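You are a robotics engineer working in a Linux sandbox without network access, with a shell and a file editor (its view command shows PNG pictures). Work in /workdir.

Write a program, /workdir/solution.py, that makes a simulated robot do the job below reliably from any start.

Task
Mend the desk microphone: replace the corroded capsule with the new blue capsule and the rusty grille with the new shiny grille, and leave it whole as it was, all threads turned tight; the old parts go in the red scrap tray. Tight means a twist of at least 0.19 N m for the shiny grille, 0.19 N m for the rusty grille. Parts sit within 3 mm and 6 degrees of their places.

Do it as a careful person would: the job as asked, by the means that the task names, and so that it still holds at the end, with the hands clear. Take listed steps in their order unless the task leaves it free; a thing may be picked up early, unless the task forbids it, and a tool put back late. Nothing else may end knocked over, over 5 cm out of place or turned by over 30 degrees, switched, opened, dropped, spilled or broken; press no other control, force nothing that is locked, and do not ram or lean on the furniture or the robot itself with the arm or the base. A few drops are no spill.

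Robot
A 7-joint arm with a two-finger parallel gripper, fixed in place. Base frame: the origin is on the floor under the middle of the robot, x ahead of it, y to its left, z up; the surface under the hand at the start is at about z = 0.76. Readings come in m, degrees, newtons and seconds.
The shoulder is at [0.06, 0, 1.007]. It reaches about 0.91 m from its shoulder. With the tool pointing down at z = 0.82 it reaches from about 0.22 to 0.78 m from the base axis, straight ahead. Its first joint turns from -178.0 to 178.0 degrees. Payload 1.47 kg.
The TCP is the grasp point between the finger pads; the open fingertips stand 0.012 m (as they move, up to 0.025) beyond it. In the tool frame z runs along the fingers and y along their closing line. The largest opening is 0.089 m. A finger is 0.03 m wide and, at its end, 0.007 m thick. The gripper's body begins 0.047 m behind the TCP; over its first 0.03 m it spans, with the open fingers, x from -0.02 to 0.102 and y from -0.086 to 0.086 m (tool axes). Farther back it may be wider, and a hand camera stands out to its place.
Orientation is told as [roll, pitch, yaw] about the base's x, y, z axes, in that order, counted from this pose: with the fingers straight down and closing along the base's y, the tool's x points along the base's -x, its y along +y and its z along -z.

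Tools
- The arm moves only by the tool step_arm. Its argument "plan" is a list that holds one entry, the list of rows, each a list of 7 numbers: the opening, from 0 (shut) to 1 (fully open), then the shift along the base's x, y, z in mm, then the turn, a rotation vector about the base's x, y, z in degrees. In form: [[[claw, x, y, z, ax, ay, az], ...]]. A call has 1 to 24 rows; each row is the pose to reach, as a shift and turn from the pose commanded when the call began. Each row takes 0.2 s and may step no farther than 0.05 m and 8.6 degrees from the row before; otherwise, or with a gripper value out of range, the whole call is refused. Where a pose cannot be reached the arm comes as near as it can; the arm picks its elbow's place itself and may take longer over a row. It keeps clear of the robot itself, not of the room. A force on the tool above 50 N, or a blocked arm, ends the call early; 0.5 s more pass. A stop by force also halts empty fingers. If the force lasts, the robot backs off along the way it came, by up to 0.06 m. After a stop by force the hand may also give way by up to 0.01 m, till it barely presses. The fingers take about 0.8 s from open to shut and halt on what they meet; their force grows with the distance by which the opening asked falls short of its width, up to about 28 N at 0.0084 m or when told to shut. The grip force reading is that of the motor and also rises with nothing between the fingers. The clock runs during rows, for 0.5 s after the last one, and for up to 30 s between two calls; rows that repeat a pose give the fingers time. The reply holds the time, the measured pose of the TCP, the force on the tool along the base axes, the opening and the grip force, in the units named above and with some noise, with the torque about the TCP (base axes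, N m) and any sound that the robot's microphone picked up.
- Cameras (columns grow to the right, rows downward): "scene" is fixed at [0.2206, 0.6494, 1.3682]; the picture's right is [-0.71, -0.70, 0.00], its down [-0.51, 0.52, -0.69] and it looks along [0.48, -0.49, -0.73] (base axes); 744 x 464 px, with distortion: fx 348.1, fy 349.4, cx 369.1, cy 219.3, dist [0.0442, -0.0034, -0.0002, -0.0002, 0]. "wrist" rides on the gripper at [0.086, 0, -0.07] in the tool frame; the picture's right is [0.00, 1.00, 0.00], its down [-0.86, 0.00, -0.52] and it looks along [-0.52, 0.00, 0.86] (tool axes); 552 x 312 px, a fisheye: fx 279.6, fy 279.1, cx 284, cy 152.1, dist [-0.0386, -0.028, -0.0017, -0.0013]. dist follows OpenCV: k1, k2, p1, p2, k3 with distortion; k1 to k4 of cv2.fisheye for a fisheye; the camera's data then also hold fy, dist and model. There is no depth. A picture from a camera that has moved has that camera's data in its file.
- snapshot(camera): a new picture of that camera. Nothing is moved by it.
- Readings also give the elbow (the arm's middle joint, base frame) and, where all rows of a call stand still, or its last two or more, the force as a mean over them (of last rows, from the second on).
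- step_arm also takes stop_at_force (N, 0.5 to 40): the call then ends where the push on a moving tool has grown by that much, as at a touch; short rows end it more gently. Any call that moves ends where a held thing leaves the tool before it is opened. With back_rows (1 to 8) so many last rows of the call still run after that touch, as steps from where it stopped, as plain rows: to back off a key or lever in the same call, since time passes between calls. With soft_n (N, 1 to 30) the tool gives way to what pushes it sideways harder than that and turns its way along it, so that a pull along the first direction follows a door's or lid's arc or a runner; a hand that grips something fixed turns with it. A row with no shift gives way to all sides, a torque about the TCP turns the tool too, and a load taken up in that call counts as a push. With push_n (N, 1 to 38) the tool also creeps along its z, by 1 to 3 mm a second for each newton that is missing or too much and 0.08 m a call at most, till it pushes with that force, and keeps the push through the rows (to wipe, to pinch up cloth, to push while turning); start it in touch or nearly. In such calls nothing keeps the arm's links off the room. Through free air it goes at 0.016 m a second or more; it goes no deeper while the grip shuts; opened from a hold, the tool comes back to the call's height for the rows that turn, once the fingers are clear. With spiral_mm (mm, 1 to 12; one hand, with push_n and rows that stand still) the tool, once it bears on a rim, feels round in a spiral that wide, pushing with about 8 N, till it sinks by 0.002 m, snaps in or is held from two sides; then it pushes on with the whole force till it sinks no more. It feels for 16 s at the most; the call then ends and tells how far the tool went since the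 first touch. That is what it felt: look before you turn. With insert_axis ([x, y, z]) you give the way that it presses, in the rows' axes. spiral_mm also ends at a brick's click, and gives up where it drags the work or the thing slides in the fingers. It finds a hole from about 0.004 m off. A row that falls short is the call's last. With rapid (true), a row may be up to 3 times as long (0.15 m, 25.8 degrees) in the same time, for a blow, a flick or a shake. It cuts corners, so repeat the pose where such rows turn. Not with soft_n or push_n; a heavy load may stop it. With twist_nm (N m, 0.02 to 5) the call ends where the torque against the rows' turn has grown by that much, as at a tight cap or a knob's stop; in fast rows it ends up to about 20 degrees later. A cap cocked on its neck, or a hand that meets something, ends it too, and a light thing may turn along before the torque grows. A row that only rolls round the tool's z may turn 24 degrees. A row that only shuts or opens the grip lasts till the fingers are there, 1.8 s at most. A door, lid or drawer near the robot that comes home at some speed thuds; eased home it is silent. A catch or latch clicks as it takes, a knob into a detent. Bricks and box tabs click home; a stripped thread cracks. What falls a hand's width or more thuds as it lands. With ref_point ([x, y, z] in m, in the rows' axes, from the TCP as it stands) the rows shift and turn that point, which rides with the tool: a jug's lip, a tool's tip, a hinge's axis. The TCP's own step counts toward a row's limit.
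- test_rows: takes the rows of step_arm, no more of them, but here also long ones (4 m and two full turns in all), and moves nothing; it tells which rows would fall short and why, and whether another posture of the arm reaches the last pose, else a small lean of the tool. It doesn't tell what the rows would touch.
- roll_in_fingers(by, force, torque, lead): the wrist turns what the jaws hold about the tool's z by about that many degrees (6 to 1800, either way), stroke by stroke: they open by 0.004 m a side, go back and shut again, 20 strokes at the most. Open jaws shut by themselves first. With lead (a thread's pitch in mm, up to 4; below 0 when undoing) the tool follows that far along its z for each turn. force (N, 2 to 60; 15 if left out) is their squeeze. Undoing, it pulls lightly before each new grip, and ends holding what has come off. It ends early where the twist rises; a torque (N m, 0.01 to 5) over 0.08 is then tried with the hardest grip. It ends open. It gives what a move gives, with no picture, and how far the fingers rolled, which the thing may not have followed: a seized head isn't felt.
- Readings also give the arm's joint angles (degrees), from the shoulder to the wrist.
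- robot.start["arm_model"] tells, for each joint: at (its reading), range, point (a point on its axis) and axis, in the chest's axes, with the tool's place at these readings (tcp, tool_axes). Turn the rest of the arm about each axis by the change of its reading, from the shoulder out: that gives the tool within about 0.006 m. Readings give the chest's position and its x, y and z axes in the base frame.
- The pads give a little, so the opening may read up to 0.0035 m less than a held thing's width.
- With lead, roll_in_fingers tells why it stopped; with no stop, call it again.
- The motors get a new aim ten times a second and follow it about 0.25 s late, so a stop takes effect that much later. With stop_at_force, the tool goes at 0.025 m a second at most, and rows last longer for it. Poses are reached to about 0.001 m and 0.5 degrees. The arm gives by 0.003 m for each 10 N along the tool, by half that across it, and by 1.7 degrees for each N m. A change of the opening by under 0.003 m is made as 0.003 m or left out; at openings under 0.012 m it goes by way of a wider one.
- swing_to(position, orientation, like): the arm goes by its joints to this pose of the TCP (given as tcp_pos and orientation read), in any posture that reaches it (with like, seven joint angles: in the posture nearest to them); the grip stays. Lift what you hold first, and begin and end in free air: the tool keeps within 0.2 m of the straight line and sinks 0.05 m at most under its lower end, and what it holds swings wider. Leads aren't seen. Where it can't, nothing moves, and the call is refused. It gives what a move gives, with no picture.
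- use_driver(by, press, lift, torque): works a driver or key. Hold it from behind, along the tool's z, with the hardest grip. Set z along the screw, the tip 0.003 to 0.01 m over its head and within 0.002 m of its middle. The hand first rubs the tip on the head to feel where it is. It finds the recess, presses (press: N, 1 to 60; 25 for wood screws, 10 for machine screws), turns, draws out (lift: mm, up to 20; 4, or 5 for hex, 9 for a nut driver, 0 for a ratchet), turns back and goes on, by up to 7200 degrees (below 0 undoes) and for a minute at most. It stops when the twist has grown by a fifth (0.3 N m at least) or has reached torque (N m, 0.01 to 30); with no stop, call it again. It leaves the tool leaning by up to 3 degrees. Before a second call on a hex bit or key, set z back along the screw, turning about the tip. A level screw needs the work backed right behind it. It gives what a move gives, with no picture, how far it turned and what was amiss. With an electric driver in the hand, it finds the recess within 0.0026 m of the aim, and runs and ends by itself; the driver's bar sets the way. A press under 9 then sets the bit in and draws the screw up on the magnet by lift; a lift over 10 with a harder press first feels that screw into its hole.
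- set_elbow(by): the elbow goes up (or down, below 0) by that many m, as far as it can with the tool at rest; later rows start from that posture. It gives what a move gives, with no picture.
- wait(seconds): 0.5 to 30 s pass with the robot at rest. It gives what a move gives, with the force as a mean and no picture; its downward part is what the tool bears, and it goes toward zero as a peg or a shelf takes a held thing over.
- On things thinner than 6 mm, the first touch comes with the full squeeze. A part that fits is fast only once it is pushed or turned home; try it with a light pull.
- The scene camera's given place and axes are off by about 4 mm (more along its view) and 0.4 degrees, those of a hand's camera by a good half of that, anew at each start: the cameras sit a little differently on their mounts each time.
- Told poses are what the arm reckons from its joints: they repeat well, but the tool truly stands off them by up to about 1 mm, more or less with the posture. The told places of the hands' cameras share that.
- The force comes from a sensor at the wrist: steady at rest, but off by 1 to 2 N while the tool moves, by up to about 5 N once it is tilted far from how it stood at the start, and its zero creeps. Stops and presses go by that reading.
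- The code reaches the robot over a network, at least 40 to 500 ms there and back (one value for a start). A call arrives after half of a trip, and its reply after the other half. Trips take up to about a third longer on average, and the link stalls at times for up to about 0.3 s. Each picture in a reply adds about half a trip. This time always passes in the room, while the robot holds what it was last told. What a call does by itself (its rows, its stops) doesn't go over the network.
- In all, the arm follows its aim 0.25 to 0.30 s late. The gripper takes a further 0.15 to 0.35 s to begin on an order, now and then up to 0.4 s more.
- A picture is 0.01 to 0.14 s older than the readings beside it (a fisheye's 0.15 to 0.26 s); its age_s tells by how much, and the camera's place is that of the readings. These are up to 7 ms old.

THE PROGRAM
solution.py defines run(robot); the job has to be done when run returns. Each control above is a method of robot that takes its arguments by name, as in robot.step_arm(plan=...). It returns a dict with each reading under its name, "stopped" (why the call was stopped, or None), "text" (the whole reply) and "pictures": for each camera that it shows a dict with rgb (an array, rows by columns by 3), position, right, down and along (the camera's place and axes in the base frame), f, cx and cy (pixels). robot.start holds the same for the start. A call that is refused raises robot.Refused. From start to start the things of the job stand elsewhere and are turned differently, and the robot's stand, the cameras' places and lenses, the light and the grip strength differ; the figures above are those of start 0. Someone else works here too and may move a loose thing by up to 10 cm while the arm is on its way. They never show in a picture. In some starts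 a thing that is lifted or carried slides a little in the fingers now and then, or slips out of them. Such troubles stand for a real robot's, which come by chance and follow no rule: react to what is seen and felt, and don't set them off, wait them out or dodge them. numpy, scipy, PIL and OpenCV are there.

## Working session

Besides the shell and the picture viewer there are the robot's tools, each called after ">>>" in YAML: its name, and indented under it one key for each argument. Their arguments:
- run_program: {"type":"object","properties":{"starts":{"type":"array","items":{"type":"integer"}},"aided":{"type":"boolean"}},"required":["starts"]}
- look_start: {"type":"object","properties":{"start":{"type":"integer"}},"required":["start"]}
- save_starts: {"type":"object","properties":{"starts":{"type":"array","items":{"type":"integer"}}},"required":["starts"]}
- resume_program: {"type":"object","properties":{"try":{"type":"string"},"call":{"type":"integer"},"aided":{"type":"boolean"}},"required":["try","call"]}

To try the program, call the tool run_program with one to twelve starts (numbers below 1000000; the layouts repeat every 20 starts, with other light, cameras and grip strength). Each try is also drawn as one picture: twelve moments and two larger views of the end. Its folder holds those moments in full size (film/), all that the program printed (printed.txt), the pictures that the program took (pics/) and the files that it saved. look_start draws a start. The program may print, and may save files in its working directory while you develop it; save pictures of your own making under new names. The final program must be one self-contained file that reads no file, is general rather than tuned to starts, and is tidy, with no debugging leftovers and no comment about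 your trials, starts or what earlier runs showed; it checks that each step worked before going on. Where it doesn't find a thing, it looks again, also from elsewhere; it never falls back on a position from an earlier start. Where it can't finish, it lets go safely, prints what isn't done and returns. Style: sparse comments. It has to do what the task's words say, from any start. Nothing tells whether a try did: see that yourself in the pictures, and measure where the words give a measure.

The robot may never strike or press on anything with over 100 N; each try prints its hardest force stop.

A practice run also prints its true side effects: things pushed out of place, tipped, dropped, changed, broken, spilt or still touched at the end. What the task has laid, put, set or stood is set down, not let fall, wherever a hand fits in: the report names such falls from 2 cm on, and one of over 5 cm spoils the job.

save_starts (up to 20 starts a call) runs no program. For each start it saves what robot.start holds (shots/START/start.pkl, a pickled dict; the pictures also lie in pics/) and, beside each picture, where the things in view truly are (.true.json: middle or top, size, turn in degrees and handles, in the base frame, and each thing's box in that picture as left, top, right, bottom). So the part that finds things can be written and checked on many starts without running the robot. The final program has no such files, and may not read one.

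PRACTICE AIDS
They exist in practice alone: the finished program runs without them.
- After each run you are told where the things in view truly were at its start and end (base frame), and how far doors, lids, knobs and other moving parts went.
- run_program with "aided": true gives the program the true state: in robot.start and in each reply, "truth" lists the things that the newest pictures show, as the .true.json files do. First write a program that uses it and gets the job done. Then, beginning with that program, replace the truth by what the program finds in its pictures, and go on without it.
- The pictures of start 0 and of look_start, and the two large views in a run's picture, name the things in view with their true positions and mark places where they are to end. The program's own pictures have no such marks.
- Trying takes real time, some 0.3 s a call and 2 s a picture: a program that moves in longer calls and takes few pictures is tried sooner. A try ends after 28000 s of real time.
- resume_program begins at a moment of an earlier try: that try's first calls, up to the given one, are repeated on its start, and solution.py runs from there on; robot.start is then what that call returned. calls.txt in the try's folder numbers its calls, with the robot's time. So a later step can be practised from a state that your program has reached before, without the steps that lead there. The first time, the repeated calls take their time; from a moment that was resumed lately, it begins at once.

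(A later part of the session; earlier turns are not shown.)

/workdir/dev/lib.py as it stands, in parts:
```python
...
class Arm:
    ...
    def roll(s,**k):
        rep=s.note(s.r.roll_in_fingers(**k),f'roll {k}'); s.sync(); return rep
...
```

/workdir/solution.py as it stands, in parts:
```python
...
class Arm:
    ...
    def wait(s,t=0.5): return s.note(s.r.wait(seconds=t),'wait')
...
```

>>> resume_program:
  try: "006_start0"
  call: 124
  aided: true

```text
start 0: the program ran to its end; ended at 315 s after 28 calls; force stops 0; side effects: none; picture: runs/010_start0/film.png
truly, at the start (base frame, m): blue capsule middle [0.242, 0.419, 0.781], turned -45.0 degrees; shiny grille middle [0.309, 0.472, 0.794], turned -45.0 degrees; rusty grille middle [0.411, 0.341, 0.922], turned -45.0 degrees; mic scrap top [0.523, 0.224, 0.769], turned -45.0 degrees; desk microphone middle [0.411, 0.341, 0.833], turned -45.0 degrees; microphone job tray middle [0.396, 0.325, 0.767], turned -45.0 degrees; red scrap tray middle [0.523, 0.224, 0.777], turned -45.0 degrees; flat screwdriver middle [0.541, 0.52, 0.775], turned 50.0 degrees; cross screwdriver middle [0.495, 0.552, 0.775], turned 39.0 degrees; pliers middle [0.599, 0.447, 0.768], turned 35.0 degrees; insulating tape middle [0.629, 0.347, 0.769], turned -45.0 degrees
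truly, at the end (base frame, m): pop filter middle [0.298, 0.376, 0.781], turned -135.0 degrees; blue capsule middle [0.412, 0.341, 0.909], turned -45.0 degrees; shiny grille middle [0.309, 0.472, 0.794], turned -45.0 degrees; corroded capsule middle [0.498, 0.205, 0.784], turned -45.0 degrees; rusty grille middle [0.538, 0.246, 0.798], turned -43.0 degrees; desk microphone middle [0.412, 0.341, 0.833], turned -45.0 degrees; microphone job tray middle [0.396, 0.325, 0.767], turned -45.0 degrees; red scrap tray middle [0.523, 0.224, 0.777], turned -45.0 degrees; flat screwdriver middle [0.541, 0.52, 0.775], turned 50.0 degrees; pliers middle [0.599, 0.447, 0.768], turned 35.0 degrees; cross screwdriver middle [0.495, 0.552, 0.775], turned 39.0 degrees; insulating tape middle [0.629, 0.347, 0.769], turned -45.0 degrees; block battery middle [0.687, 0.261, 0.768], turned -35.0 degrees; insulating tape middle [0.693, 0.396, 0.769], turned -45.0 degrees; steel parts dish middle [0.353, 0.665, 0.781], turned -45.0 degrees; block battery middle [0.743, 0.289, 0.768], turned -65.0 degrees
op=None
[push [ -3.   -2.9 -13. ]] t=301.1 p=[0.4112, 0.3412, 0.9317] o=[1.0, 0.0, -44.8] F=[-0.5, -1.5, 20.7] M=[-0.02, 0.18, 0.01] w=0.0241 g=28.2 j7=-88.3 stop=None
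[push [ -3.2  -3.1 -14. ]] t=302.3 p=[0.4108, 0.341, 0.9306] o=[0.8, 0.0, -44.9] F=[-0.6, -1.1, 20.7] M=[-0.1, 0.25, -0.01] w=0.0241 g=27.7 j7=-88.3 stop=None
      ['heard: snap']
[push [ -3.5  -3.4 -15. ]] t=303.5 p=[0.4108, 0.341, 0.9306] o=[0.8, 0.0, -44.9] F=[-1.0, -1.7, 22.6] M=[-0.12, 0.28, -0.02] w=0.0241 g=27.5 j7=-88.2 stop=None
[push [ -3.8  -3.7 -16. ]] t=304.7 p=[0.4108, 0.3409, 0.9305] o=[0.9, 0.0, -44.9] F=[0.8, 0.1, 21.7] M=[-0.11, 0.28, -0.02] w=0.0241 g=27.6 j7=-88.3 stop=None
[push [ -3.8  -3.6 -17. ]] t=305.8 p=[0.4108, 0.3409, 0.9305] o=[1.0, 0.1, -44.9] F=[0.1, -0.6, 23.3] M=[-0.08, 0.28, -0.03] w=0.0241 g=27.9 j7=-88.3 stop=None
[push [ -3.9  -3.7 -18. ]] t=307.0 p=[0.4108, 0.3409, 0.9305] o=[1.0, 0.1, -44.9] F=[-0.6, -1.2, 25.2] M=[-0.09, 0.28, -0.04] w=0.0241 g=28.0 j7=-88.3 stop=None
[push [ -4.2  -3.9 -19. ]] t=308.2 p=[0.4108, 0.341, 0.9305] o=[1.1, 0.1, -44.9] F=[-1.2, -1.8, 26.9] M=[-0.09, 0.31, -0.04] w=0.0241 g=27.6 j7=-88.3 stop=None
[push [ -4.5  -4.2 -20. ]] t=309.4 p=[0.4108, 0.3409, 0.9304] o=[1.2, 0.1, -44.9] F=[-0.3, -0.9, 27.9] M=[-0.05, 0.29, -0.04] w=0.0241 g=28.0 j7=-88.4 stop=None
[push [ -4.7  -4.4 -21. ]] t=310.6 p=[0.4108, 0.3409, 0.9304] o=[1.3, 0.1, -44.9] F=[-0.7, -1.5, 29.6] M=[-0.06, 0.31, -0.04] w=0.0241 g=28.0 j7=-88.3 stop=None
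[push [ -5.   -4.7 -22. ]] t=311.7 p=[0.4108, 0.3409, 0.9303] o=[1.3, 0.0, -44.9] F=[-1.6, -1.9, 31.3] M=[-0.12, 0.26, -0.03] w=0.0241 g=28.1 j7=-88.3 stop=None
   T {'name': 'blue capsule', 'centre': [0.412, 0.341, 0.909], 'size': [0.024, 0.024, 0.03], 'yaw': -45.0, 'tilt': 0, 'foot_top_z': [0.894, 0.924]}
   T {'name': 'desk microphone', 'centre': [0.412, 0.341, 0.833], 'size': [0.12, 0.12, 0.137], 'yaw': -45.0, 'tilt': 0, 'foot_top_z': [0.765, 0.902]}
[back] t=313.2 p=[0.4111, 0.3411, 0.9303] o=[0.4, 0.1, -44.9] F=[1.2, 0.2, -3.7] M=[0.21, -0.12, 0.0] w=0.0241 g=28.2 j7=-88.2 stop=None
[grip] t=314.8 p=[0.4111, 0.3412, 0.9303] o=[0.4, 0.1, -44.9] F=[0.7, -0.3, 0.8] M=[0.05, 0.09, 0.0] w=0.0356 g=0.0 j7=-88.2 stop=None
   T {'name': 'blue capsule', 'centre': [0.412, 0.341, 0.909], 'size': [0.024, 0.024, 0.03], 'yaw': -45.0, 'tilt': 0, 'foot_top_z': [0.894, 0.924]}
   T {'name': 'desk microphone', 'centre': [0.412, 0.341, 0.833], 'size': [0.12, 0.12, 0.137], 'yaw': -45.0, 'tilt': 0, 'foot_top_z': [0.765, 0.902]}
```

```bash
cd /workdir; head -15 runs/010_start0/printed.txt | cut -c1-150; python3 - <<'E'
import pickle,numpy as np
for s in range(20):
    d=pickle.load(open(f'/workdir/shots/{s}/start.pkl','rb')); w=d['pictures']['wrist']
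    print(s,w['cx'],w['cy'],w['dist'],w['age_s'],d['chest position'],d['joint angles'],w['rgb'].reshape(-1,3).mean(0).round())
E
```

```text
[start] t=282.3 p=[0.4108, 0.3409, 0.945] o=[0.1, 0.2, -44.9] F=[0.6, -0.1, 0.4] M=[0.01, 0.09, 0.0] w=0.0241 g=28.2 j7=-88.7 stop=None
[wait] t=283.4 p=[0.4108, 0.341, 0.9451] o=[0.1, 0.2, -44.9] F=[0.6, -0.2, 0.5] M=[0.02, 0.1, 0.0] w=0.0241 g=27.6 j7=-88.7 stop=None
[go] t=285.8 p=[0.4111, 0.3411, 0.9322] o=[0.1, 0.2, -44.9] F=[0.7, -0.2, 1.3] M=[0.01, 0.12, 0.01] w=0.0241 g=28.0 j7=-88.3 stop=stopped in row 9: th
[push [ 0.  0. -1.]] t=286.9 p=[0.4113, 0.3412, 0.9321] o=[0.1, 0.2, -44.9] F=[0.4, -0.3, 3.5] M=[-0.02, 0.11, 0.01] w=0.0241 g=27.7 j7=-88.3 stop=Non
[push [-0. -0. -2.]] t=288.1 p=[0.4114, 0.3413, 0.9321] o=[0.1, 0.2, -44.9] F=[-0.1, -1.0, 5.2] M=[-0.02, 0.15, 0.01] w=0.0241 g=27.5 j7=-88.2 stop=No
[push [-0.2 -0.2 -3. ]] t=289.3 p=[0.4114, 0.3413, 0.9321] o=[0.1, 0.2, -44.9] F=[-0.8, -1.6, 7.0] M=[-0.07, 0.17, 0.01] w=0.0241 g=27.6 j7=-88.2 stop
[push [-0.5 -0.4 -4. ]] t=290.5 p=[0.4113, 0.3413, 0.932] o=[0.3, 0.1, -44.9] F=[0.1, -0.6, 8.1] M=[-0.06, 0.15, 0.01] w=0.0241 g=27.7 j7=-88.3 stop=N
[push [-0.6 -0.5 -5. ]] t=291.6 p=[0.4113, 0.3413, 0.932] o=[0.3, 0.1, -44.9] F=[-0.4, -1.1, 9.7] M=[-0.06, 0.17, 0.01] w=0.0241 g=28.2 j7=-88.2 stop=
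[push [-0.8 -0.7 -6. ]] t=292.8 p=[0.4113, 0.3413, 0.932] o=[0.3, 0.1, -44.9] F=[-0.9, -1.7, 11.7] M=[-0.08, 0.19, 0.01] w=0.0241 g=27.8 j7=-88.2 stop
[push [-1.1 -1.  -7. ]] t=294.0 p=[0.4114, 0.3413, 0.932] o=[0.3, 0.1, -44.9] F=[-1.6, -2.4, 13.3] M=[-0.1, 0.21, 0.01] w=0.0241 g=28.1 j7=-88.2 stop=
[push [-1.5 -1.5 -8. ]] t=295.2 p=[0.4113, 0.3413, 0.9319] o=[0.5, 0.1, -44.9] F=[-0.9, -1.6, 14.1] M=[-0.07, 0.19, 0.0] w=0.0241 g=28.1 j7=-88.3 stop
[push [-1.8 -1.8 -9. ]] t=296.4 p=[0.4113, 0.3413, 0.9319] o=[0.6, 0.1, -44.9] F=[-1.3, -2.2, 15.8] M=[-0.08, 0.21, 0.01] w=0.0241 g=28.0 j7=-88.2 sto
[push [ -2.2  -2.1 -10. ]] t=297.6 p=[0.4112, 0.3412, 0.9319] o=[0.8, 0.1, -44.9] F=[-0.5, -1.3, 16.6] M=[-0.06, 0.19, 0.01] w=0.0241 g=28.3 j7=-88.3 
[push [ -2.5  -2.4 -11. ]] t=298.8 p=[0.4112, 0.3412, 0.9318] o=[0.8, 0.0, -44.9] F=[-1.0, -1.9, 18.2] M=[-0.06, 0.2, 0.01] w=0.0241 g=27.7 j7=-88.3 s
[push [ -2.8  -2.7 -12. ]] t=299.9 p=[0.4112, 0.3412, 0.9318] o=[1.0, 0.0, -44.8] F=[0.0, -0.7, 18.9] M=[-0.05, 0.18, 0.02] w=0.0241 g=28.1 j7=-88.4 s
0 284.0 152.1 [-0.0386 -0.028  -0.0017 -0.0013] 0.166 [0.0, -0.0002, 1.007] [42.7, 0.1, 2.7, 88.8, 0.1, 91.0, -134.8] [87. 74. 63.]
1 284.0 152.1 [-0.0386 -0.028  -0.0017 -0.0013] 0.226 [-0.0, -0.0002, 1.007] [86.0, -2.0, 0.5, 83.5, 0.0, 98.5, -93.5] [98. 84. 71.]
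2 284.0 152.1 [-0.0386 -0.028  -0.0017 -0.0013] 0.229 [0.0, -0.0002, 1.0068] [22.3, 2.3, 9.5, 87.2, -0.4, 90.5, -148.3] [76. 69. 62.]
3 284.0 152.1 [-0.0386 -0.028  -0.0017 -0.0013] 0.244 [-0.0, 0.0001, 1.0069] [71.1, -22.1, 0.0, 117.8, 0.0, 84.3, -108.9] [79. 71. 66.]
4 284.0 152.1 [-0.0386 -0.028  -0.0017 -0.0013] 0.193 [0.0001, 0.0001, 1.0069] [88.7, -7.9, 0.4, 102.1, 0.0, 85.7, -90.9] [81. 73. 62.]
5 284.0 152.1 [-0.0386 -0.028  -0.0017 -0.0013] 0.164 [0.0002, 0.0002, 1.0069] [73.0, -39.4, -35.1, 116.8, -21.3, 96.6, -138.2] [88. 77. 71.]
6 284.0 152.1 [-0.0386 -0.028  -0.0017 -0.0013] 0.229 [0.0001, -0.0001, 1.0071] [48.9, -7.4, 1.0, 90.9, 0.1, 96.4, -130.1] [81. 75. 69.]
7 284.0 152.1 [-0.0386 -0.028  -0.0017 -0.0013] 0.191 [-0.0, 0.0, 1.007] [44.1, -20.6, 0.1, 107.1, 0.1, 93.5, -135.8] [89. 79. 73.]
8 284.0 152.1 [-0.0386 -0.028  -0.0017 -0.0013] 0.224 [0.0001, 0.0001, 1.0071] [104.1, 1.0, 1.5, 94.7, 0.0, 84.3, -74.5] [80. 68. 54.]
9 284.0 152.1 [-0.0386 -0.028  -0.0017 -0.0013] 0.234 [0.0001, -0.0001, 1.0069] [75.1, -42.9, -41.0, 121.9, -26.5, 92.7, -138.8] [56. 51. 49.]
10 284.0 152.1 [-0.0386 -0.028  -0.0017 -0.0013] 0.201 [-0.0, -0.0002, 1.007] [59.8, -37.6, -15.3, 113.3, -9.6, 103.1, -134.7] [77. 65. 58.]
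11 284.0 152.1 [-0.0386 -0.028  -0.0017 -0.0013] 0.185 [0.0002, 0.0, 1.0071] [51.5, -13.4, 0.8, 96.4, 0.2, 96.9, -127.7] [84. 74. 66.]
12 284.0 152.1 [-0.0386 -0.028  -0.0017 -0.0013] 0.186 [0.0001, -0.0001, 1.0071] [70.6, -27.0, 1.5, 122.6, 0.7, 84.4, -108.1] [76. 68. 62.]
13 284.0 152.1 [-0.0386 -0.028  -0.0017 -0.0013] 0.242 [0.0, -0.0001, 1.0068] [89.3, 9.7, 1.8, 82.2, -0.3, 88.1, -89.0] [96. 83. 66.]
14 284.0 152.1 [-0.0386 -0.028  -0.0017 -0.0013] 0.217 [0.0002, -0.0, 1.007] [46.8, 2.9, 0.0, 91.6, 0.0, 85.4, -133.3] [79. 67. 56.]
15 284.0 152.1 [-0.0386 -0.028  -0.0017 -0.0013] 0.232 [0.0, 0.0, 1.0068] [68.9, -37.8, -38.1, 110.1, -22.5, 100.5, -147.3] [81. 75. 70.]
16 284.0 152.1 [-0.0386 -0.028  -0.0017 -0.0013] 0.216 [-0.0001, -0.0001, 1.0068] [56.3, -5.8, 1.0, 87.8, 0.1, 97.9, -122.8] [93. 82. 74.]
17 284.0 152.1 [-0.0386 -0.028  -0.0017 -0.0013] 0.184 [-0.0, -0.0001, 1.0071] [100.1, -38.4, -57.3, 100.0, -32.2, 101.1, -137.5] [90. 82. 75.]
18 284.0 152.1 [-0.0386 -0.028  -0.0017 -0.0013] 0.224 [-0.0001, -0.0, 1.0069] [56.9, -18.7, -19.9, 114.0, -6.3, 83.7, -141.3] [82. 73. 67.]
19 284.0 152.1 [-0.0386 -0.028  -0.0017 -0.0013] 0.255 [0.0003, 0.0001, 1.0071] [84.1, -0.1, 0.8, 97.4, 0.0, 82.7, -95.1] [88. 77. 68.]
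```

```bash
cd /workdir; cat > dev/geo.py <<'E'
import numpy as np, cv2, pickle
from scipy.spatial.transform import Rotation as Rot
from scipy.optimize import least_squares
from scipy.ndimage import map_coordinates
def load(r,n): return pickle.load(open(f'/workdir/runs/00{r}_start0/x_{n}.pkl','rb'))
def proj(pic,P,c):
    A=np.array([pic['right'],pic['down'],pic['along']])
    q=Rot.from_rotvec(c[3:6]*1e-3).apply((P-pic['position'])@A.T-c[:3]*1e-3)
    r=np.hypot(q[:,0],q[:,1])+1e-12; t=np.arctan2(r,q[:,2]); k=pic['dist']
    td=t*(1+k[0]*t**2+k[1]*t**4+k[2]*t**6+k[3]*t**8)
    return np.c_[pic['f']*td*q[:,0]/r+pic['cx'],pic['fy']*td*q[:,1]/r+pic['cy']]
ang=np.linspace(0,2*np.pi,120,endpoint=False)
def cloud(prof,xy):
    return np.vstack([np.c_[xy[0]+r*1e-3*np.cos(ang),xy[1]+r*1e-3*np.sin(ang),np.full(len(ang),z*1e-3)] for r,z in prof])
names='cx cy cz rx ry rz mx my baseR baseH brassR capR ballR ballZ ballV collarR filtR filtTopR filtCh'.split()
x0=np.array([0,0,0,0,0,0,411.2,341,60,777,20,12,27,923,28,23.5,18,16,2.])
def shape(n,x):
    g=dict(zip(names,x))
    if n=='base': return [(g['baseR'],766),(g['baseR'],g['baseH'])]
    if n=='brass': return [(g['brassR'],902)]
    if n=='cap': return [(g['capR'],924)]
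    if n=='filt': return [(g['filtR'],z) for z in np.linspace(902,934-g['filtCh'],12)]+[(g['filtTopR'],934)]
    if n=='ball': return [(g['collarR'],893)]+[(g['ballR']*np.cos(t),g['ballZ']+g['ballV']*np.sin(t)) for t in np.linspace(-.5,1.5,24)]
obs=[(load(2,n),['base','ball']) for n in('m0','m1','m2','m3')]+[(load(3,'side'),['ball'])]+[(load(5,n),['base','filt']) for n in('f0','f1','f2')]+[(load(5,n),['base','cap']) for n in('c0','c1','c2')]+[(load(6,n),['base','brass']) for n in('k0','k1','c4')]
def corr(x,w):
    out=[]
    for pic,shs in obs:
        lab=cv2.GaussianBlur(cv2.cvtColor(pic['rgb'].astype(np.float32)/255,cv2.COLOR_RGB2Lab),(0,0),0.7)
        for s in shs:
            uv=proj(pic,cloud(shape(s,x),x[6:8]*1e-3),x)
            h=cv2.convexHull(uv.astype(np.float32),returnPoints=False)[:,0]
            p=uv[h]; t=np.roll(p,-1,0)-np.roll(p,1,0); n=np.c_[t[:,1],-t[:,0]]; n/=np.linalg.norm(n,axis=1)[:,None]
            d=np.arange(-w-1,w+1.01,.25); q=p[:,None]+d[None,:,None]*n[:,None]
            v=np.stack([map_coordinates(lab[...,c],[q[...,1],q[...,0]],order=3) for c in range(3)],-1)
            e=np.linalg.norm(v[:,8:]-v[:,:-8],axis=-1); k=e.argmax(1); ok=(k>0)&(k<e.shape[1]-1)&(e.max(1)>7)
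            out.append((pic,s,h[ok],(p+d[4:-4][k][:,None]*n)[ok],n[ok]))
    return out
def res(x,C): return np.concatenate([((proj(pic,cloud(shape(s,x),x[6:8]*1e-3)[h],x)-p)*n).sum(1) for pic,s,h,p,n in C]+[(x-x0)*0.05])
if __name__=='__main__':
    x=x0.copy()
    for w in(7,5,3,2,2):
        C=corr(x,w); x=least_squares(res,x,args=(C,),loss='cauchy',f_scale=0.5).x
        print(np.median(abs(res(x,C))))
    print(dict(zip(names,x.round(2).tolist())))
    ims=[]
    for pic,shs in [obs[i] for i in(2,4,5,11)]:
        im=cv2.resize(pic['rgb'][...,::-1],None,fx=3,fy=3,interpolation=cv2.INTER_CUBIC)
        for s in shs:
            uv=proj(pic,cloud(shape(s,x),x[6:8]*1e-3),x)
            for p in cv2.convexHull(uv.astype(np.float32))[:,0]: cv2.circle(im,tuple(np.round(p*3+1).astype(int).tolist()),1,(0,255,0),-1)
        ims.append(im[60:780,630:1050])
    cv2.imwrite('/tmp/a.png',np.hstack(ims))
E
time python3 dev/geo.py
```

```text
0.2817431623770439
0.2564974448675218
0.2500328799823892
0.24668175397800915
0.2498688058488287
{'cx': 1.45, 'cy': -2.68, 'cz': 1.19, 'rx': 8.96, 'ry': -7.38, 'rz': 13.23, 'mx': 410.9, 'my': 340.94, 'baseR': 59.99, 'baseH': 777.03, 'brassR': 20.07, 'capR': 11.19, 'ballR': 27.81, 'ballZ': 919.92, 'ballV': 31.7, 'collarR': 23.91, 'filtR': 18.16, 'filtTopR': 15.46, 'filtCh': 3.94}
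real	0m11.326s
user	0m15.507s
sys	0m0.164s
```

View /tmp/a.png

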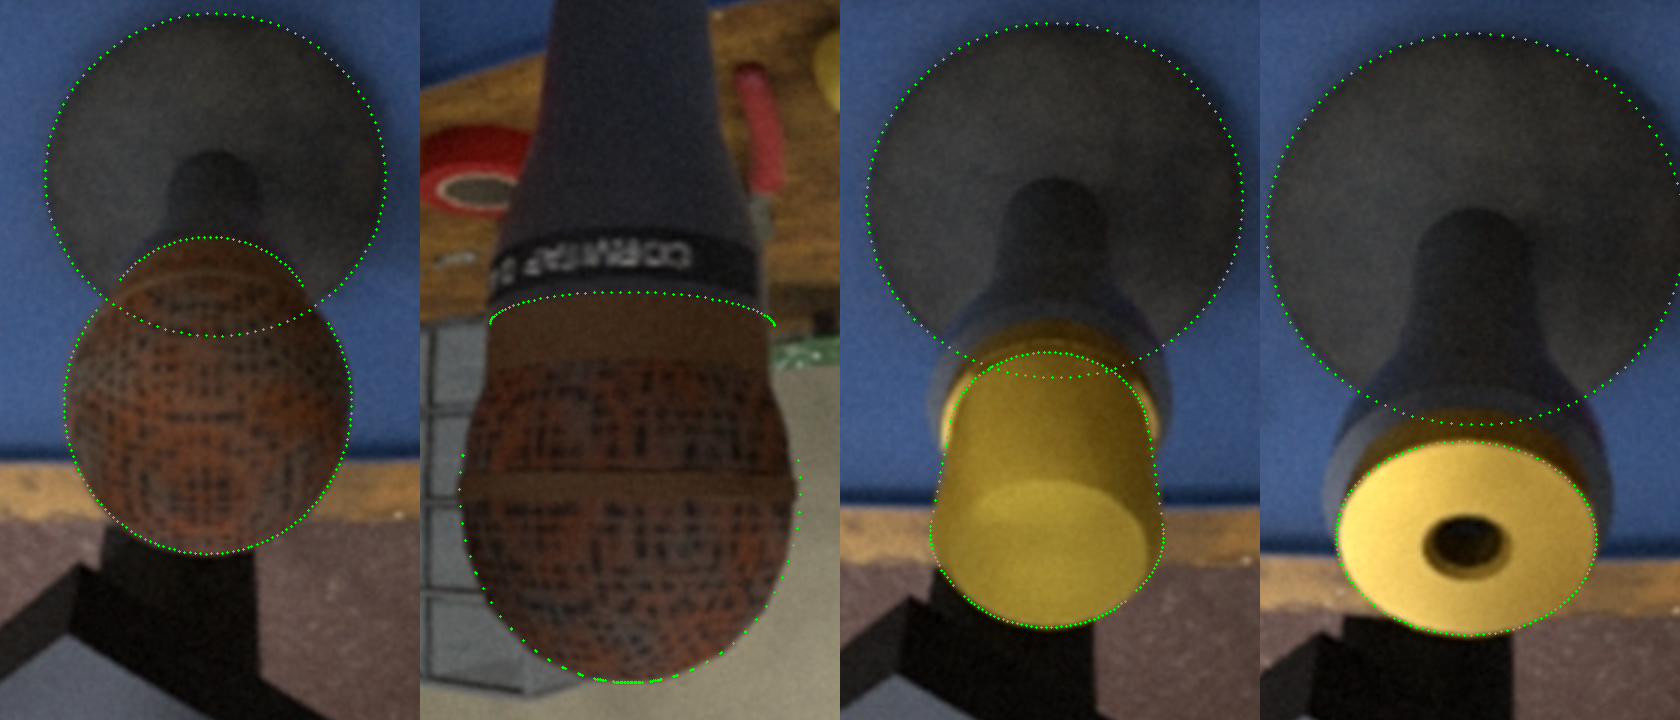

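```bash
cd /workdir; cat > dev/collect.py <<'E'
import numpy as np, pickle
from scipy.spatial.transform import Rotation
FULL=0.089; UP=np.array([0,0,1.])
def wrap(a): return (a+180)%360-180
class Arm:
    def __init__(s,robot):
        s.robot=robot; s.reply=robot.start; s.opening=s.reply['width']
        s.yaw=s.home(s.pos)-s.reply['joint angles'][6]; s.tilt=0; s.sync(); s.pics=[]; s.T={}; s.heard=[]
        for t in robot.start['truth']: s.T[t['name']]=t
    @property
    def pos(s): return np.array(s.reply['tcp_pos'])
    @property
    def force(s): return np.array(s.reply.get('mean force',s.reply['wrist_force']))
    def home(s,p): return np.degrees(np.arctan2(p[1],p[0]-0.06))-180
    def sync(s):
        s.aim=s.pos; s.turn=Rotation.from_euler('xyz',s.reply['orientation'],degrees=True); s.yaw+=wrap(s.reply['orientation'][2]-s.yaw)
    def log(s,tag):
        r=s.reply
        print(f"[{tag}] t={r['clock']} p={r['tcp_pos']} o={r['orientation']} F={s.force.round(1).tolist()} M={r['wrist_torque']} w={r['width']} g={r['finger_force']} j7={r['joint angles'][6]} {r.get('heard','')} {str(r['stopped'] or '').split('; the comm')[0]}")
    def move(s,pos=None,yaw=None,tilt=0,opening=None,step=0.03,spin=7,rest=2,tag=None,**k):
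        pos=s.aim if pos is None else np.array(pos,float); yaw=s.yaw if yaw is None else yaw
        if opening is not None: s.opening=opening
        n=int(np.ceil(max(np.linalg.norm(pos-s.aim)/step,np.hypot(yaw-s.yaw,tilt-s.tilt)/spin,1)))
        path=[(s.aim+f*(pos-s.aim),s.yaw+f*(yaw-s.yaw),s.tilt+f*(tilt-s.tilt)) for f in np.r_[np.arange(1,n+1)/n,np.ones(rest)]]
        while path:
            part,path=path[:24],path[24:]
            turns=[Rotation.from_euler('xyz',[0,t,y],degrees=True) for _,y,t in part]
            rows=[[min(1,s.opening/FULL),*((p[0]-s.aim)*1000).tolist(),*(t*s.turn.inv()).as_rotvec(degrees=True).tolist()] for p,t in zip(part,turns)]
            s.reply=s.robot.step_arm(plan=[rows],**k)
            if s.reply.get('heard'): s.heard.append(str(s.reply['heard']))
            if tag or s.reply['stopped'] or s.reply.get('heard'): s.log(tag)
            if s.reply['stopped']:
                s.yaw=(s.yaw+part[-1][1])/2; s.sync(); return False
            (s.aim,s.yaw,s.tilt),s.turn=part[-1],turns[-1]
        return True
    def go(s,pos=None,yaw=None,**k):
        pos=s.aim if pos is None else pos
        yaw=s.yaw if yaw is None else yaw
        if not s.move(pos,yaw,**k): raise Lost()
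        if np.linalg.norm(s.pos-s.aim)>0.0009:
            s.aim=s.aim+0.7*(s.pos-s.aim); s.move(pos,yaw,**k)
    def grip(s,w): s.move(opening=w,rest=0,tag='grip')
    def snap(s,name,cam='wrist'):
        r=s.robot.snapshot(camera=cam); p=dict(r['pictures'][cam]); p.update(name=name,truth=r['truth'],tcp=s.pos,ori=s.reply['orientation'],width=s.reply['width']); s.pics.append(p)
        for t in r['truth']:
            o=s.T.get(t['name']); s.T[t['name']]=t
            if 'centre' in t and o and (np.linalg.norm(np.subtract(t['centre'],o['centre']))>0.0015 or abs(t['tilt']-o['tilt'])>1 or abs(t['yaw']-o['yaw'])>1): print('   ',name,'CHANGED',t['name'],t['centre'],'yaw',t['yaw'],'tilt',t['tilt'],'rel',((np.array(t['centre'])-s.pos)*1000).round(0))
    def xy(s,n): return np.array(s.T[n]['centre'])*[1,1,0]
class Lost(Exception): pass
def job(a):
    def pick(name,z,yaw,w,wg,tag):
        a.go(a.xy(name)+UP,yaw,opening=FULL)
        for i in range(3):
            p=a.xy(name); a.go(p+UP*(z+0.06),yaw); a.snap(tag+'_hover')
            if np.linalg.norm(p-a.xy(name))<0.003: break
        p=a.xy(name); a.move(opening=w); a.move(p+UP*z,stop_at_force=5); a.grip(wg); a.snap(tag+'_grip')
        if tag=='old':
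            for i in range(8):
                if not a.move(a.aim+UP*0.0015,tag='pull') or a.reply.get('heard'): break
        if not a.move(p+UP*(z+0.05),step=0.004): raise Lost()
        a.snap(tag+'_lift'); a.go(p+UP)
    def put(p,z,yaw,w,tag):
        a.go(p+UP,yaw); a.go(p+UP*(z+0.025)); a.snap(tag+'_over'); a.move(p+UP*(z-0.01),stop_at_force=3); a.grip(w); a.go(p+UP*(z+0.08)); a.snap(tag+'_put'); a.go(p+UP)
    mic=a.xy('rusty grille'); h=a.home(mic)
    a.go(mic+UP*1.09,h,tilt=20); a.snap('over')
    for i,(z,dy) in enumerate([(1.04,0),(0.98,-90),(0.98,0),(0.98,90)]):
        a.go(a.xy('rusty grille')+UP*z,h+dy); a.snap(f'cal{i}')
    mic=a.xy('rusty grille')
    a.go(mic+UP*0.995,h-140); a.grip(0); a.move(mic+UP*0.96,stop_at_force=2.5,step=0.002); a.go(mic+UP*0.995); a.grip(0.07)
    z=0.922; a.go(mic+UP*0.97); a.move(mic+UP*z,stop_at_force=5)
    for k in range(7):
        a.grip(0)
        if k==0:
            a.snap('rusty_grip')
            for i in range(4): a.move(yaw=a.yaw+2+4*i,tag='undo')
        z+=0.001*280/360
        a.move(mic+UP*z,h+140,spin=8,tag='stroke')
        if a.move(mic+UP*(z+0.008),stop_at_force=5,step=0.002): break
        a.grip(0.066); a.go(mic+UP*z,h-140,spin=8)
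    if not a.move(mic+UP*0.98,step=0.005): raise Lost()
    a.snap('rusty_lift'); a.go(mic+UP,-135)
    u=np.array([.7071,-.7071,0]); v=np.array([.7071,.7071,0])
    put(a.xy('red scrap tray')-0.005*u+0.026*v,0.798,-135,0.065,'rusty')
    pick('pop filter',0.931,-135,0.05,0.032,'filter')
    pk=max([mic-i*u+j*v for i in(0.105,0.15,0.2) for j in(-0.08,-0.055,0,0.04)],key=lambda p:min(np.linalg.norm(p-a.xy(n)) for n in('blue capsule','shiny grille')))
    put(pk,0.794,-135,0.046,'filter')
    a.go(mic+UP); a.snap('bare')
    pick('corroded capsule',0.930,-135,0.038,0,'old')
    put(a.xy('red scrap tray')-0.005*u-0.03*v,0.805,-135,0.036,'old')
    a.go(mic+UP*1.09,h,tilt=20,opening=FULL); a.snap('over2')
    for i,dy in enumerate((-90,90)):
        a.go(mic+UP*0.94,h+dy); a.snap(f'sock{i}')
    mic=a.xy('desk microphone'); a.go(mic+UP)
    pick('blue capsule',0.802,-135,0.038,0,'blue')
    a.go(mic+UP); a.go(mic+UP*0.975); a.snap('blue_over'); mic=a.xy('desk microphone'); a.go(mic+UP*0.95); F0=a.force
    a.move(mic+UP*0.92,stop_at_force=4,step=0.002); p0=a.aim; F=np.zeros(3); out=(mic-[0.06,0,0])/np.linalg.norm(mic-[0.06,0,0])
    for i in range(14):
        a.move(a.aim+0.002*(-UP-0.3*out)+0.00015*F*[1,1,0],tag='push'); F=a.force-F0
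        if a.reply.get('heard') or F[2]>36: break
    a.move(p0-UP*0.001,step=0.004); a.grip(0.038); a.go(mic+UP*0.96); a.snap('blue_put'); a.go(mic+UP)
    pick('pop filter',0.794,-135,0.05,0.032,'filter2')
    a.go(mic+UP); a.snap('filter2_over'); mic=a.xy('desk microphone'); a.go(mic+UP*0.965); a.move(mic+UP*0.92,stop_at_force=7,step=0.003); a.grip(0.048); a.go(mic+UP*0.97); a.snap('filter2_put'); a.go(mic+UP)
    pick('shiny grille',0.794,-135,0.072,0,'shiny')
    a.go(mic+UP*1.02,h+140); a.snap('shiny_over'); mic=a.xy('desk microphone'); a.go(mic+UP*0.975); a.move(mic+UP*0.91,stop_at_force=4,step=0.004)
    z=a.pos[2]; a.snap('shiny_on')
    for k in range(7):
        z-=0.001*280/360
        if not a.move(mic+UP*(z-0.0005),h-140,spin=6,twist_nm=0.1,tag='stroke'): break
        a.grip(0.066); a.go(mic+UP*z,h+140,spin=8); a.grip(0)
    a.snap('shiny_snug')
    for i in range(25):
        a.move(yaw=a.yaw-2,tag='tw')
        if a.reply['wrist_torque'][2]>0.42: break
    a.grip(0.07); a.go(mic+UP*0.98); a.snap('done'); a.go(mic+UP*1.09,h,tilt=20); a.snap('over3')
def run(robot):
    a=Arm(robot)
    try: job(a)
    except Lost:
        print('LOST',a.reply['text']); robot.wait(seconds=2); a.snap('lost'); a.snap('lost_sc','scene')
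        mic=a.xy('desk microphone'); a.move(a.aim*[1,1,0]+UP*1.05); a.move(mic+UP*1.09,a.home(mic),tilt=20,opening=FULL); a.snap('lost_over')
    finally: pickle.dump(a.pics,open('pics.pkl','wb'))
    print('.'*2500)
E
cp dev/collect.py solution.py; sed -i "s/print('.'\*2500)/pass/" solution.py dev/collect.py
```

```text
(no output)
```

>>> run_program:
  starts: [1,9,12]
  aided: true

```text
start 1: the program ran to its end; ended at 466 s after 221 calls; force stops 0; side effects: none; picture: runs/011_start1/film.png
truly, at the start (base frame, m): blue capsule middle [0.243, 0.349, 0.781], turned -45.0 degrees; shiny grille middle [0.309, 0.401, 0.794], turned -45.0 degrees; rusty grille middle [0.412, 0.27, 0.922], turned -45.0 degrees; mic scrap top [0.523, 0.153, 0.769], turned -45.0 degrees
truly, at the end (base frame, m): shiny grille middle [0.412, 0.27, 0.922], turned 87.0 degrees; corroded capsule middle [0.498, 0.134, 0.784], turned -45.0 degrees; rusty grille middle [0.54, 0.175, 0.798], turned -144.0 degrees; mic scrap top [0.524, 0.153, 0.769], turned -45.0 degrees; desk microphone middle [0.412, 0.27, 0.833], turned -45.0 degrees; microphone job tray middle [0.396, 0.255, 0.767], turned -45.0 degrees; red scrap tray middle [0.524, 0.153, 0.777], turned -45.0 degrees; flat screwdriver middle [0.541, 0.449, 0.775], turned 50.0 degrees; pliers middle [0.599, 0.376, 0.768], turned 35.0 degrees; cross screwdriver middle [0.495, 0.481, 0.775], turned 39.0 degrees; insulating tape middle [0.629, 0.276, 0.769], turned -45.0 degrees; block battery middle [0.687, 0.19, 0.768], turned -35.0 degrees; insulating tape middle [0.693, 0.325, 0.769], turned -45.0 degrees
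  shiny_snug CHANGED insulating tape [0.629, 0.276, 0.769] yaw -45.0 tilt 0 rel [ 217.    6. -153.]
    shiny_snug CHANGED insulating tape [0.693, 0.325, 0.769] yaw -45.0 tilt 0 rel [ 281.   54. -153.]
[tw] t=443.2 p=[0.4119, 0.2705, 0.9222] o=[0.1, 0.0, 137.8] F=[0.6, -0.7, 0.1] M=[0.1, 0.06, 0.12] w=0.0545 g=27.2 j7=78.9  
[tw] t=444.5 p=[0.4119, 0.2705, 0.9222] o=[0.1, 0.0, 135.9] F=[0.5, -0.8, 0.0] M=[0.11, 0.06, 0.14] w=0.0545 g=27.8 j7=80.8  
[tw] t=445.9 p=[0.4119, 0.2705, 0.9222] o=[0.1, 0.0, 133.8] F=[0.5, -0.8, -0.2] M=[0.12, 0.06, 0.15] w=0.0545 g=27.6 j7=83.0  
[tw] t=447.2 p=[0.4119, 0.2705, 0.9222] o=[0.1, 0.0, 132.1] F=[0.4, -0.7, -0.1] M=[0.1, 0.05, 0.18] w=0.0545 g=27.3 j7=84.6  
[tw] t=448.6 p=[0.4119, 0.2705, 0.9222] o=[0.1, 0.0, 130.1] F=[0.3, -0.9, -0.2] M=[0.13, 0.02, 0.19] w=0.0545 g=27.4 j7=86.6  
[tw] t=449.9 p=[0.412, 0.2706, 0.9222] o=[0.1, 0.0, 128.1] F=[0.4, -0.9, 0.2] M=[0.11, 0.07, 0.23] w=0.0545 g=28.4 j7=88.7  
[tw] t=451.3 p=[0.412, 0.2706, 0.9222] o=[0.1, 0.0, 126.2] F=[0.4, -0.8, -0.2] M=[0.09, 0.04, 0.24] w=0.0545 g=27.3 j7=90.6  
[tw] t=452.6 p=[0.412, 0.2706, 0.9222] o=[0.1, 0.0, 124.3] F=[0.4, -1.0, 0.0] M=[0.11, 0.03, 0.29] w=0.0545 g=27.9 j7=92.5  
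[tw] t=454.0 p=[0.412, 0.2706, 0.9221] o=[0.1, 0.0, 122.2] F=[0.2, -0.9, 0.0] M=[0.08, 0.01, 0.29] w=0.0545 g=28.1 j7=94.6  
[tw] t=455.3 p=[0.412, 0.2706, 0.9221] o=[0.1, 0.0, 120.2] F=[0.6, -0.9, -0.1] M=[0.1, 0.08, 0.29] w=0.0545 g=27.4 j7=96.5  
[tw] t=456.7 p=[0.412, 0.2706, 0.9221] o=[0.1, 0.0, 118.1] F=[0.5, -1.0, -0.0] M=[0.13, 0.05, 0.28] w=0.0545 g=28.0 j7=98.6  
[tw] t=458.0 p=[0.412, 0.2707, 0.9221] o=[0.1, 0.0, 116.8] F=[0.6, -1.3, 0.2] M=[0.11, 0.05, 0.63] w=0.0545 g=28.0 j7=100.0  
[grip] t=459.4 p=[0.412, 0.2707, 0.9221] o=[0.1, 0.0, 115.7] F=[0.3, -0.8, -0.1] M=[0.11, 0.04, -0.03] w=0.07 g=0.1 j7=101.1  
    done CHANGED shiny grille [0.412, 0.27, 0.922] yaw 87.0 tilt 0 rel [  0.   0. -58.]
    done CHANGED insulating tape [0.629, 0.276, 0.769] yaw -45.0 tilt 0 rel [ 217.    6. -211.]
    done CHANGED insulating tape [0.693, 0.325, 0.769] yaw -45.0 tilt 0 rel [ 281.   55. -211.]
    done CHANGED block battery [0.743, 0.218, 0.768] yaw -65.0 tilt 0 rel [ 331.  -52. -212.]
    over3 CHANGED insulating tape [0.629, 0.276, 0.769] yaw -45.0 tilt 0 rel [ 217.    7. -322.]
    over3 CHANGED block battery [0.687, 0.19, 0.768] yaw -35.0 tilt 0 rel [ 275.  -80. -322.]
    over3 CHANGED insulating tape [0.693, 0.325, 0.769] yaw -45.0 tilt 0 rel [ 281.   55. -322.]

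start 9: the program crashed; ended at 147 s after 60 calls; force stops 0; side effects: none; picture: runs/011_start9/film.png
truly, at the start (base frame, m): blue capsule middle [0.348, 0.455, 0.781], turned -45.0 degrees; shiny grille middle [0.415, 0.507, 0.794], turned -45.0 degrees; rusty grille middle [0.517, 0.376, 0.922], turned -45.0 degrees; mic scrap top [0.629, 0.259, 0.769], turned -45.0 degrees; desk microphone middle [0.517, 0.376, 0.833], turned -45.0 degrees; red scrap tray middle [0.629, 0.259, 0.777], turned -45.0 degrees; microphone job tray middle [0.502, 0.361, 0.767], turned -45.0 degrees
truly, at the end (base frame, m): pop filter middle [0.517, 0.376, 0.918], turned -45.0 degrees; blue capsule middle [0.348, 0.455, 0.781], turned -45.0 degrees; shiny grille middle [0.415, 0.507, 0.794], turned -45.0 degrees; rusty grille middle [0.643, 0.279, 0.798], turned -139.0 degrees; mic scrap top [0.629, 0.259, 0.769], turned -45.0 degrees; red scrap tray middle [0.629, 0.259, 0.777], turned -45.0 degrees; insulating tape middle [0.735, 0.382, 0.769], turned -45.0 degrees; desk microphone middle [0.517, 0.376, 0.833], turned -45.0 degrees; block battery middle [0.793, 0.296, 0.768], turned -35.0 degrees; microphone job tray middle [0.502, 0.361, 0.767], turned -45.0 degrees; pliers middle [0.705, 0.482, 0.768], turned 35.0 degrees; block battery middle [0.849, 0.324, 0.768], turned -65.0 degrees; insulating tape middle [0.799, 0.432, 0.769], turned -45.0 degrees; flat screwdriver middle [0.647, 0.555, 0.775], turned 50.0 degrees; sponge middle [0.933, 0.198, 0.776]; cross screwdriver middle [0.601, 0.587, 0.775], turned 39.0 degrees
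e [0.735, 0.382, 0.769] yaw -45.0 tilt 0 rel [ 92. 102. -53.]
    rusty_over CHANGED block battery [0.793, 0.296, 0.768] yaw -35.0 tilt 0 rel [150.  16. -54.]
    rusty_over CHANGED block battery [0.849, 0.324, 0.768] yaw -65.0 tilt 0 rel [206.  44. -54.]
    rusty_over CHANGED insulating tape [0.799, 0.432, 0.769] yaw -45.0 tilt 0 rel [156. 152. -53.]
[None] t=143.4 p=[0.6439, 0.2808, 0.7984] o=[-0.1, 0.1, -134.9] F=[0.0, 0.1, 0.6] M=[-0.03, -0.03, 0.01] w=0.0544 g=27.5 j7=-31.8  stopped in row 2: the force on the tool changed by as much as was asked
[grip] t=144.8 p=[0.6439, 0.2808, 0.7984] o=[-0.1, 0.1, -134.9] F=[-0.1, 0.1, 0.1] M=[-0.02, -0.01, 0.01] w=0.0648 g=0.1 j7=-31.8  
    rusty_put CHANGED rusty grille [0.643, 0.279, 0.798] yaw -139.0 tilt 0 rel [ -1.  -2. -80.]
    rusty_put CHANGED insulating tape [0.735, 0.382, 0.769] yaw -45.0 tilt 0 rel [  91.  101. -109.]
    rusty_put CHANGED block battery [0.793, 0.296, 0.768] yaw -35.0 tilt 0 rel [ 149.   15. -110.]
    rusty_put CHANGED block battery [0.849, 0.324, 0.768] yaw -65.0 tilt 0 rel [ 205.   43. -110.]
    rusty_put CHANGED insulating tape [0.799, 0.432, 0.769] yaw -45.0 tilt 0 rel [ 155.  151. -109.]
Traceback (most recent call last):
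  File "solution.py", line 117, in run
    try: job(a)
         ~~~^^^
  File "solution.py", line 83, in job
    put(a.xy('red scrap tray')-0.005*u+0.026*v,0.798,-135,0.065,'rusty')
    ~~~^^^^^^^^^^^^^^^^^^^^^^^^^^^^^^^^^^^^^^^^^^^^^^^^^^^^^^^^^^^^^^^^^
  File "solution.py", line 63, in put
    a.go(p+UP,yaw); a.go(p+UP*(z+0.025)); a.snap(tag+'_over'); a.move(p+UP*(z-0.01),stop_at_force=3); a.grip(w); a.go(p+UP*(z+0.08)); a.snap(tag+'_put'); a.go(p+UP)
                                                                                                                                      ~~~~~~^^^^^^^^^^^^
  File "solution.py", line 47, in snap
    if 'centre' in t and o and (np.linalg.norm(np.subtract(t['centre'],o['centre']))>0.0015 or abs(t['tilt']-o['tilt'])>1 or abs(t['yaw']-o['yaw'])>1): print('   ',name,'CHANGED',t['name'],t['centre'],'yaw',t['yaw'],'tilt',t['tilt'],'rel',((np.array(t['centre'])-s.pos)*1000).round(0))
                                                                                                   ~^^^^^^^^
KeyError: 'tilt'

start 12: the program crashed; ended at 202 s after 101 calls; force stops 0; side effects: none; picture: runs/011_start12/film.png
truly, at the start (base frame, m): blue capsule middle [0.278, 0.596, 0.781], turned -45.0 degrees; shiny grille middle [0.344, 0.649, 0.794], turned -45.0 degrees; rusty grille middle [0.447, 0.518, 0.922], turned -45.0 degrees; mic scrap top [0.558, 0.4, 0.769], turned -45.0 degrees; desk microphone middle [0.447, 0.518, 0.833], turned -45.0 degrees
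truly, at the end (base frame, m): pop filter middle [0.316, 0.536, 0.781], turned -45.0 degrees; blue capsule middle [0.278, 0.596, 0.781], turned -45.0 degrees; shiny grille middle [0.344, 0.649, 0.794], turned -45.0 degrees; corroded capsule middle [0.534, 0.383, 0.784], turned -45.0 degrees; rusty grille middle [0.574, 0.423, 0.798], turned -154.0 degrees; mic scrap top [0.559, 0.401, 0.769], turned -45.0 degrees; red scrap tray middle [0.559, 0.401, 0.777], turned -45.0 degrees; desk microphone middle [0.447, 0.518, 0.833], turned -45.0 degrees; microphone job tray middle [0.431, 0.502, 0.767], turned -45.0 degrees; insulating tape middle [0.664, 0.524, 0.769], turned -45.0 degrees; block battery middle [0.722, 0.438, 0.768], turned -35.0 degrees; pliers middle [0.634, 0.624, 0.768], turned 35.0 degrees; block battery middle [0.778, 0.466, 0.768], turned -65.0 degrees; flat screwdriver middle [0.576, 0.697, 0.775], turned 50.0 degrees; microphone leaflet middle [0.789, 0.164, 0.893], turned -46.0 degrees; sponge middle [0.863, 0.34, 0.776]
 -0.01, -0.01] w=0.0239 g=27.9 j7=8.9  
[pull] t=187.2 p=[0.4473, 0.5183, 0.9362] o=[0.0, 0.0, -135.1] F=[0.3, -0.3, 0.3] M=[-0.01, 0.07, -0.02] w=0.0239 g=28.1 j7=8.9 pop 
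    old_lift CHANGED corroded capsule [0.447, 0.518, 0.959] yaw -45.0 tilt 1 rel [  0.  -0. -21.]
    old_lift CHANGED insulating tape [0.664, 0.524, 0.769] yaw -45.0 tilt 0 rel [ 217.    6. -211.]
    old_lift CHANGED insulating tape [0.728, 0.573, 0.769] yaw -45.0 tilt 0 rel [ 281.   55. -211.]
    old_over CHANGED corroded capsule [0.535, 0.383, 0.809] yaw -45.0 tilt 1 rel [  0.  -0. -21.]
    old_over CHANGED insulating tape [0.664, 0.524, 0.769] yaw -45.0 tilt 0 rel [129. 141. -61.]
[None] t=198.4 p=[0.5344, 0.3833, 0.8052] o=[0.0, 0.0, -135.1] F=[0.1, -0.1, 1.4] M=[0.03, 0.03, -0.01] w=0.0239 g=27.8 j7=-6.8  stopped in row 2: the force on the tool changed by as much as was asked
[grip] t=200.1 p=[0.5344, 0.3833, 0.8051] o=[0.0, 0.0, -135.1] F=[0.2, -0.0, 0.8] M=[0.01, 0.0, -0.01] w=0.0357 g=0.0 j7=-6.8  
    old_put CHANGED corroded capsule [0.534, 0.383, 0.784] yaw -45.0 tilt 0 rel [   0.   -0. -101.]
    old_put CHANGED block battery [0.778, 0.466, 0.768] yaw -65.0 tilt 0 rel [ 244.   83. -117.]
Traceback (most recent call last):
  File "solution.py", line 117, in run
    try: job(a)
         ~~~^^^
  File "solution.py", line 89, in job
    put(a.xy('red scrap tray')-0.005*u-0.03*v,0.805,-135,0.036,'old')
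    ~~~^^^^^^^^^^^^^^^^^^^^^^^^^^^^^^^^^^^^^^^^^^^^^^^^^^^^^^^^^^^^^^
  File "solution.py", line 63, in put
    a.go(p+UP,yaw); a.go(p+UP*(z+0.025)); a.snap(tag+'_over'); a.move(p+UP*(z-0.01),stop_at_force=3); a.grip(w); a.go(p+UP*(z+0.08)); a.snap(tag+'_put'); a.go(p+UP)
                                                                                                                                      ~~~~~~^^^^^^^^^^^^
  File "solution.py", line 47, in snap
    if 'centre' in t and o and (np.linalg.norm(np.subtract(t['centre'],o['centre']))>0.0015 or abs(t['tilt']-o['tilt'])>1 or abs(t['yaw']-o['yaw'])>1): print('   ',name,'CHANGED',t['name'],t['centre'],'yaw',t['yaw'],'tilt',t['tilt'],'rel',((np.array(t['centre'])-s.pos)*1000).round(0))
                                                                                                   ~^^^^^^^^
KeyError: 'tilt'
```

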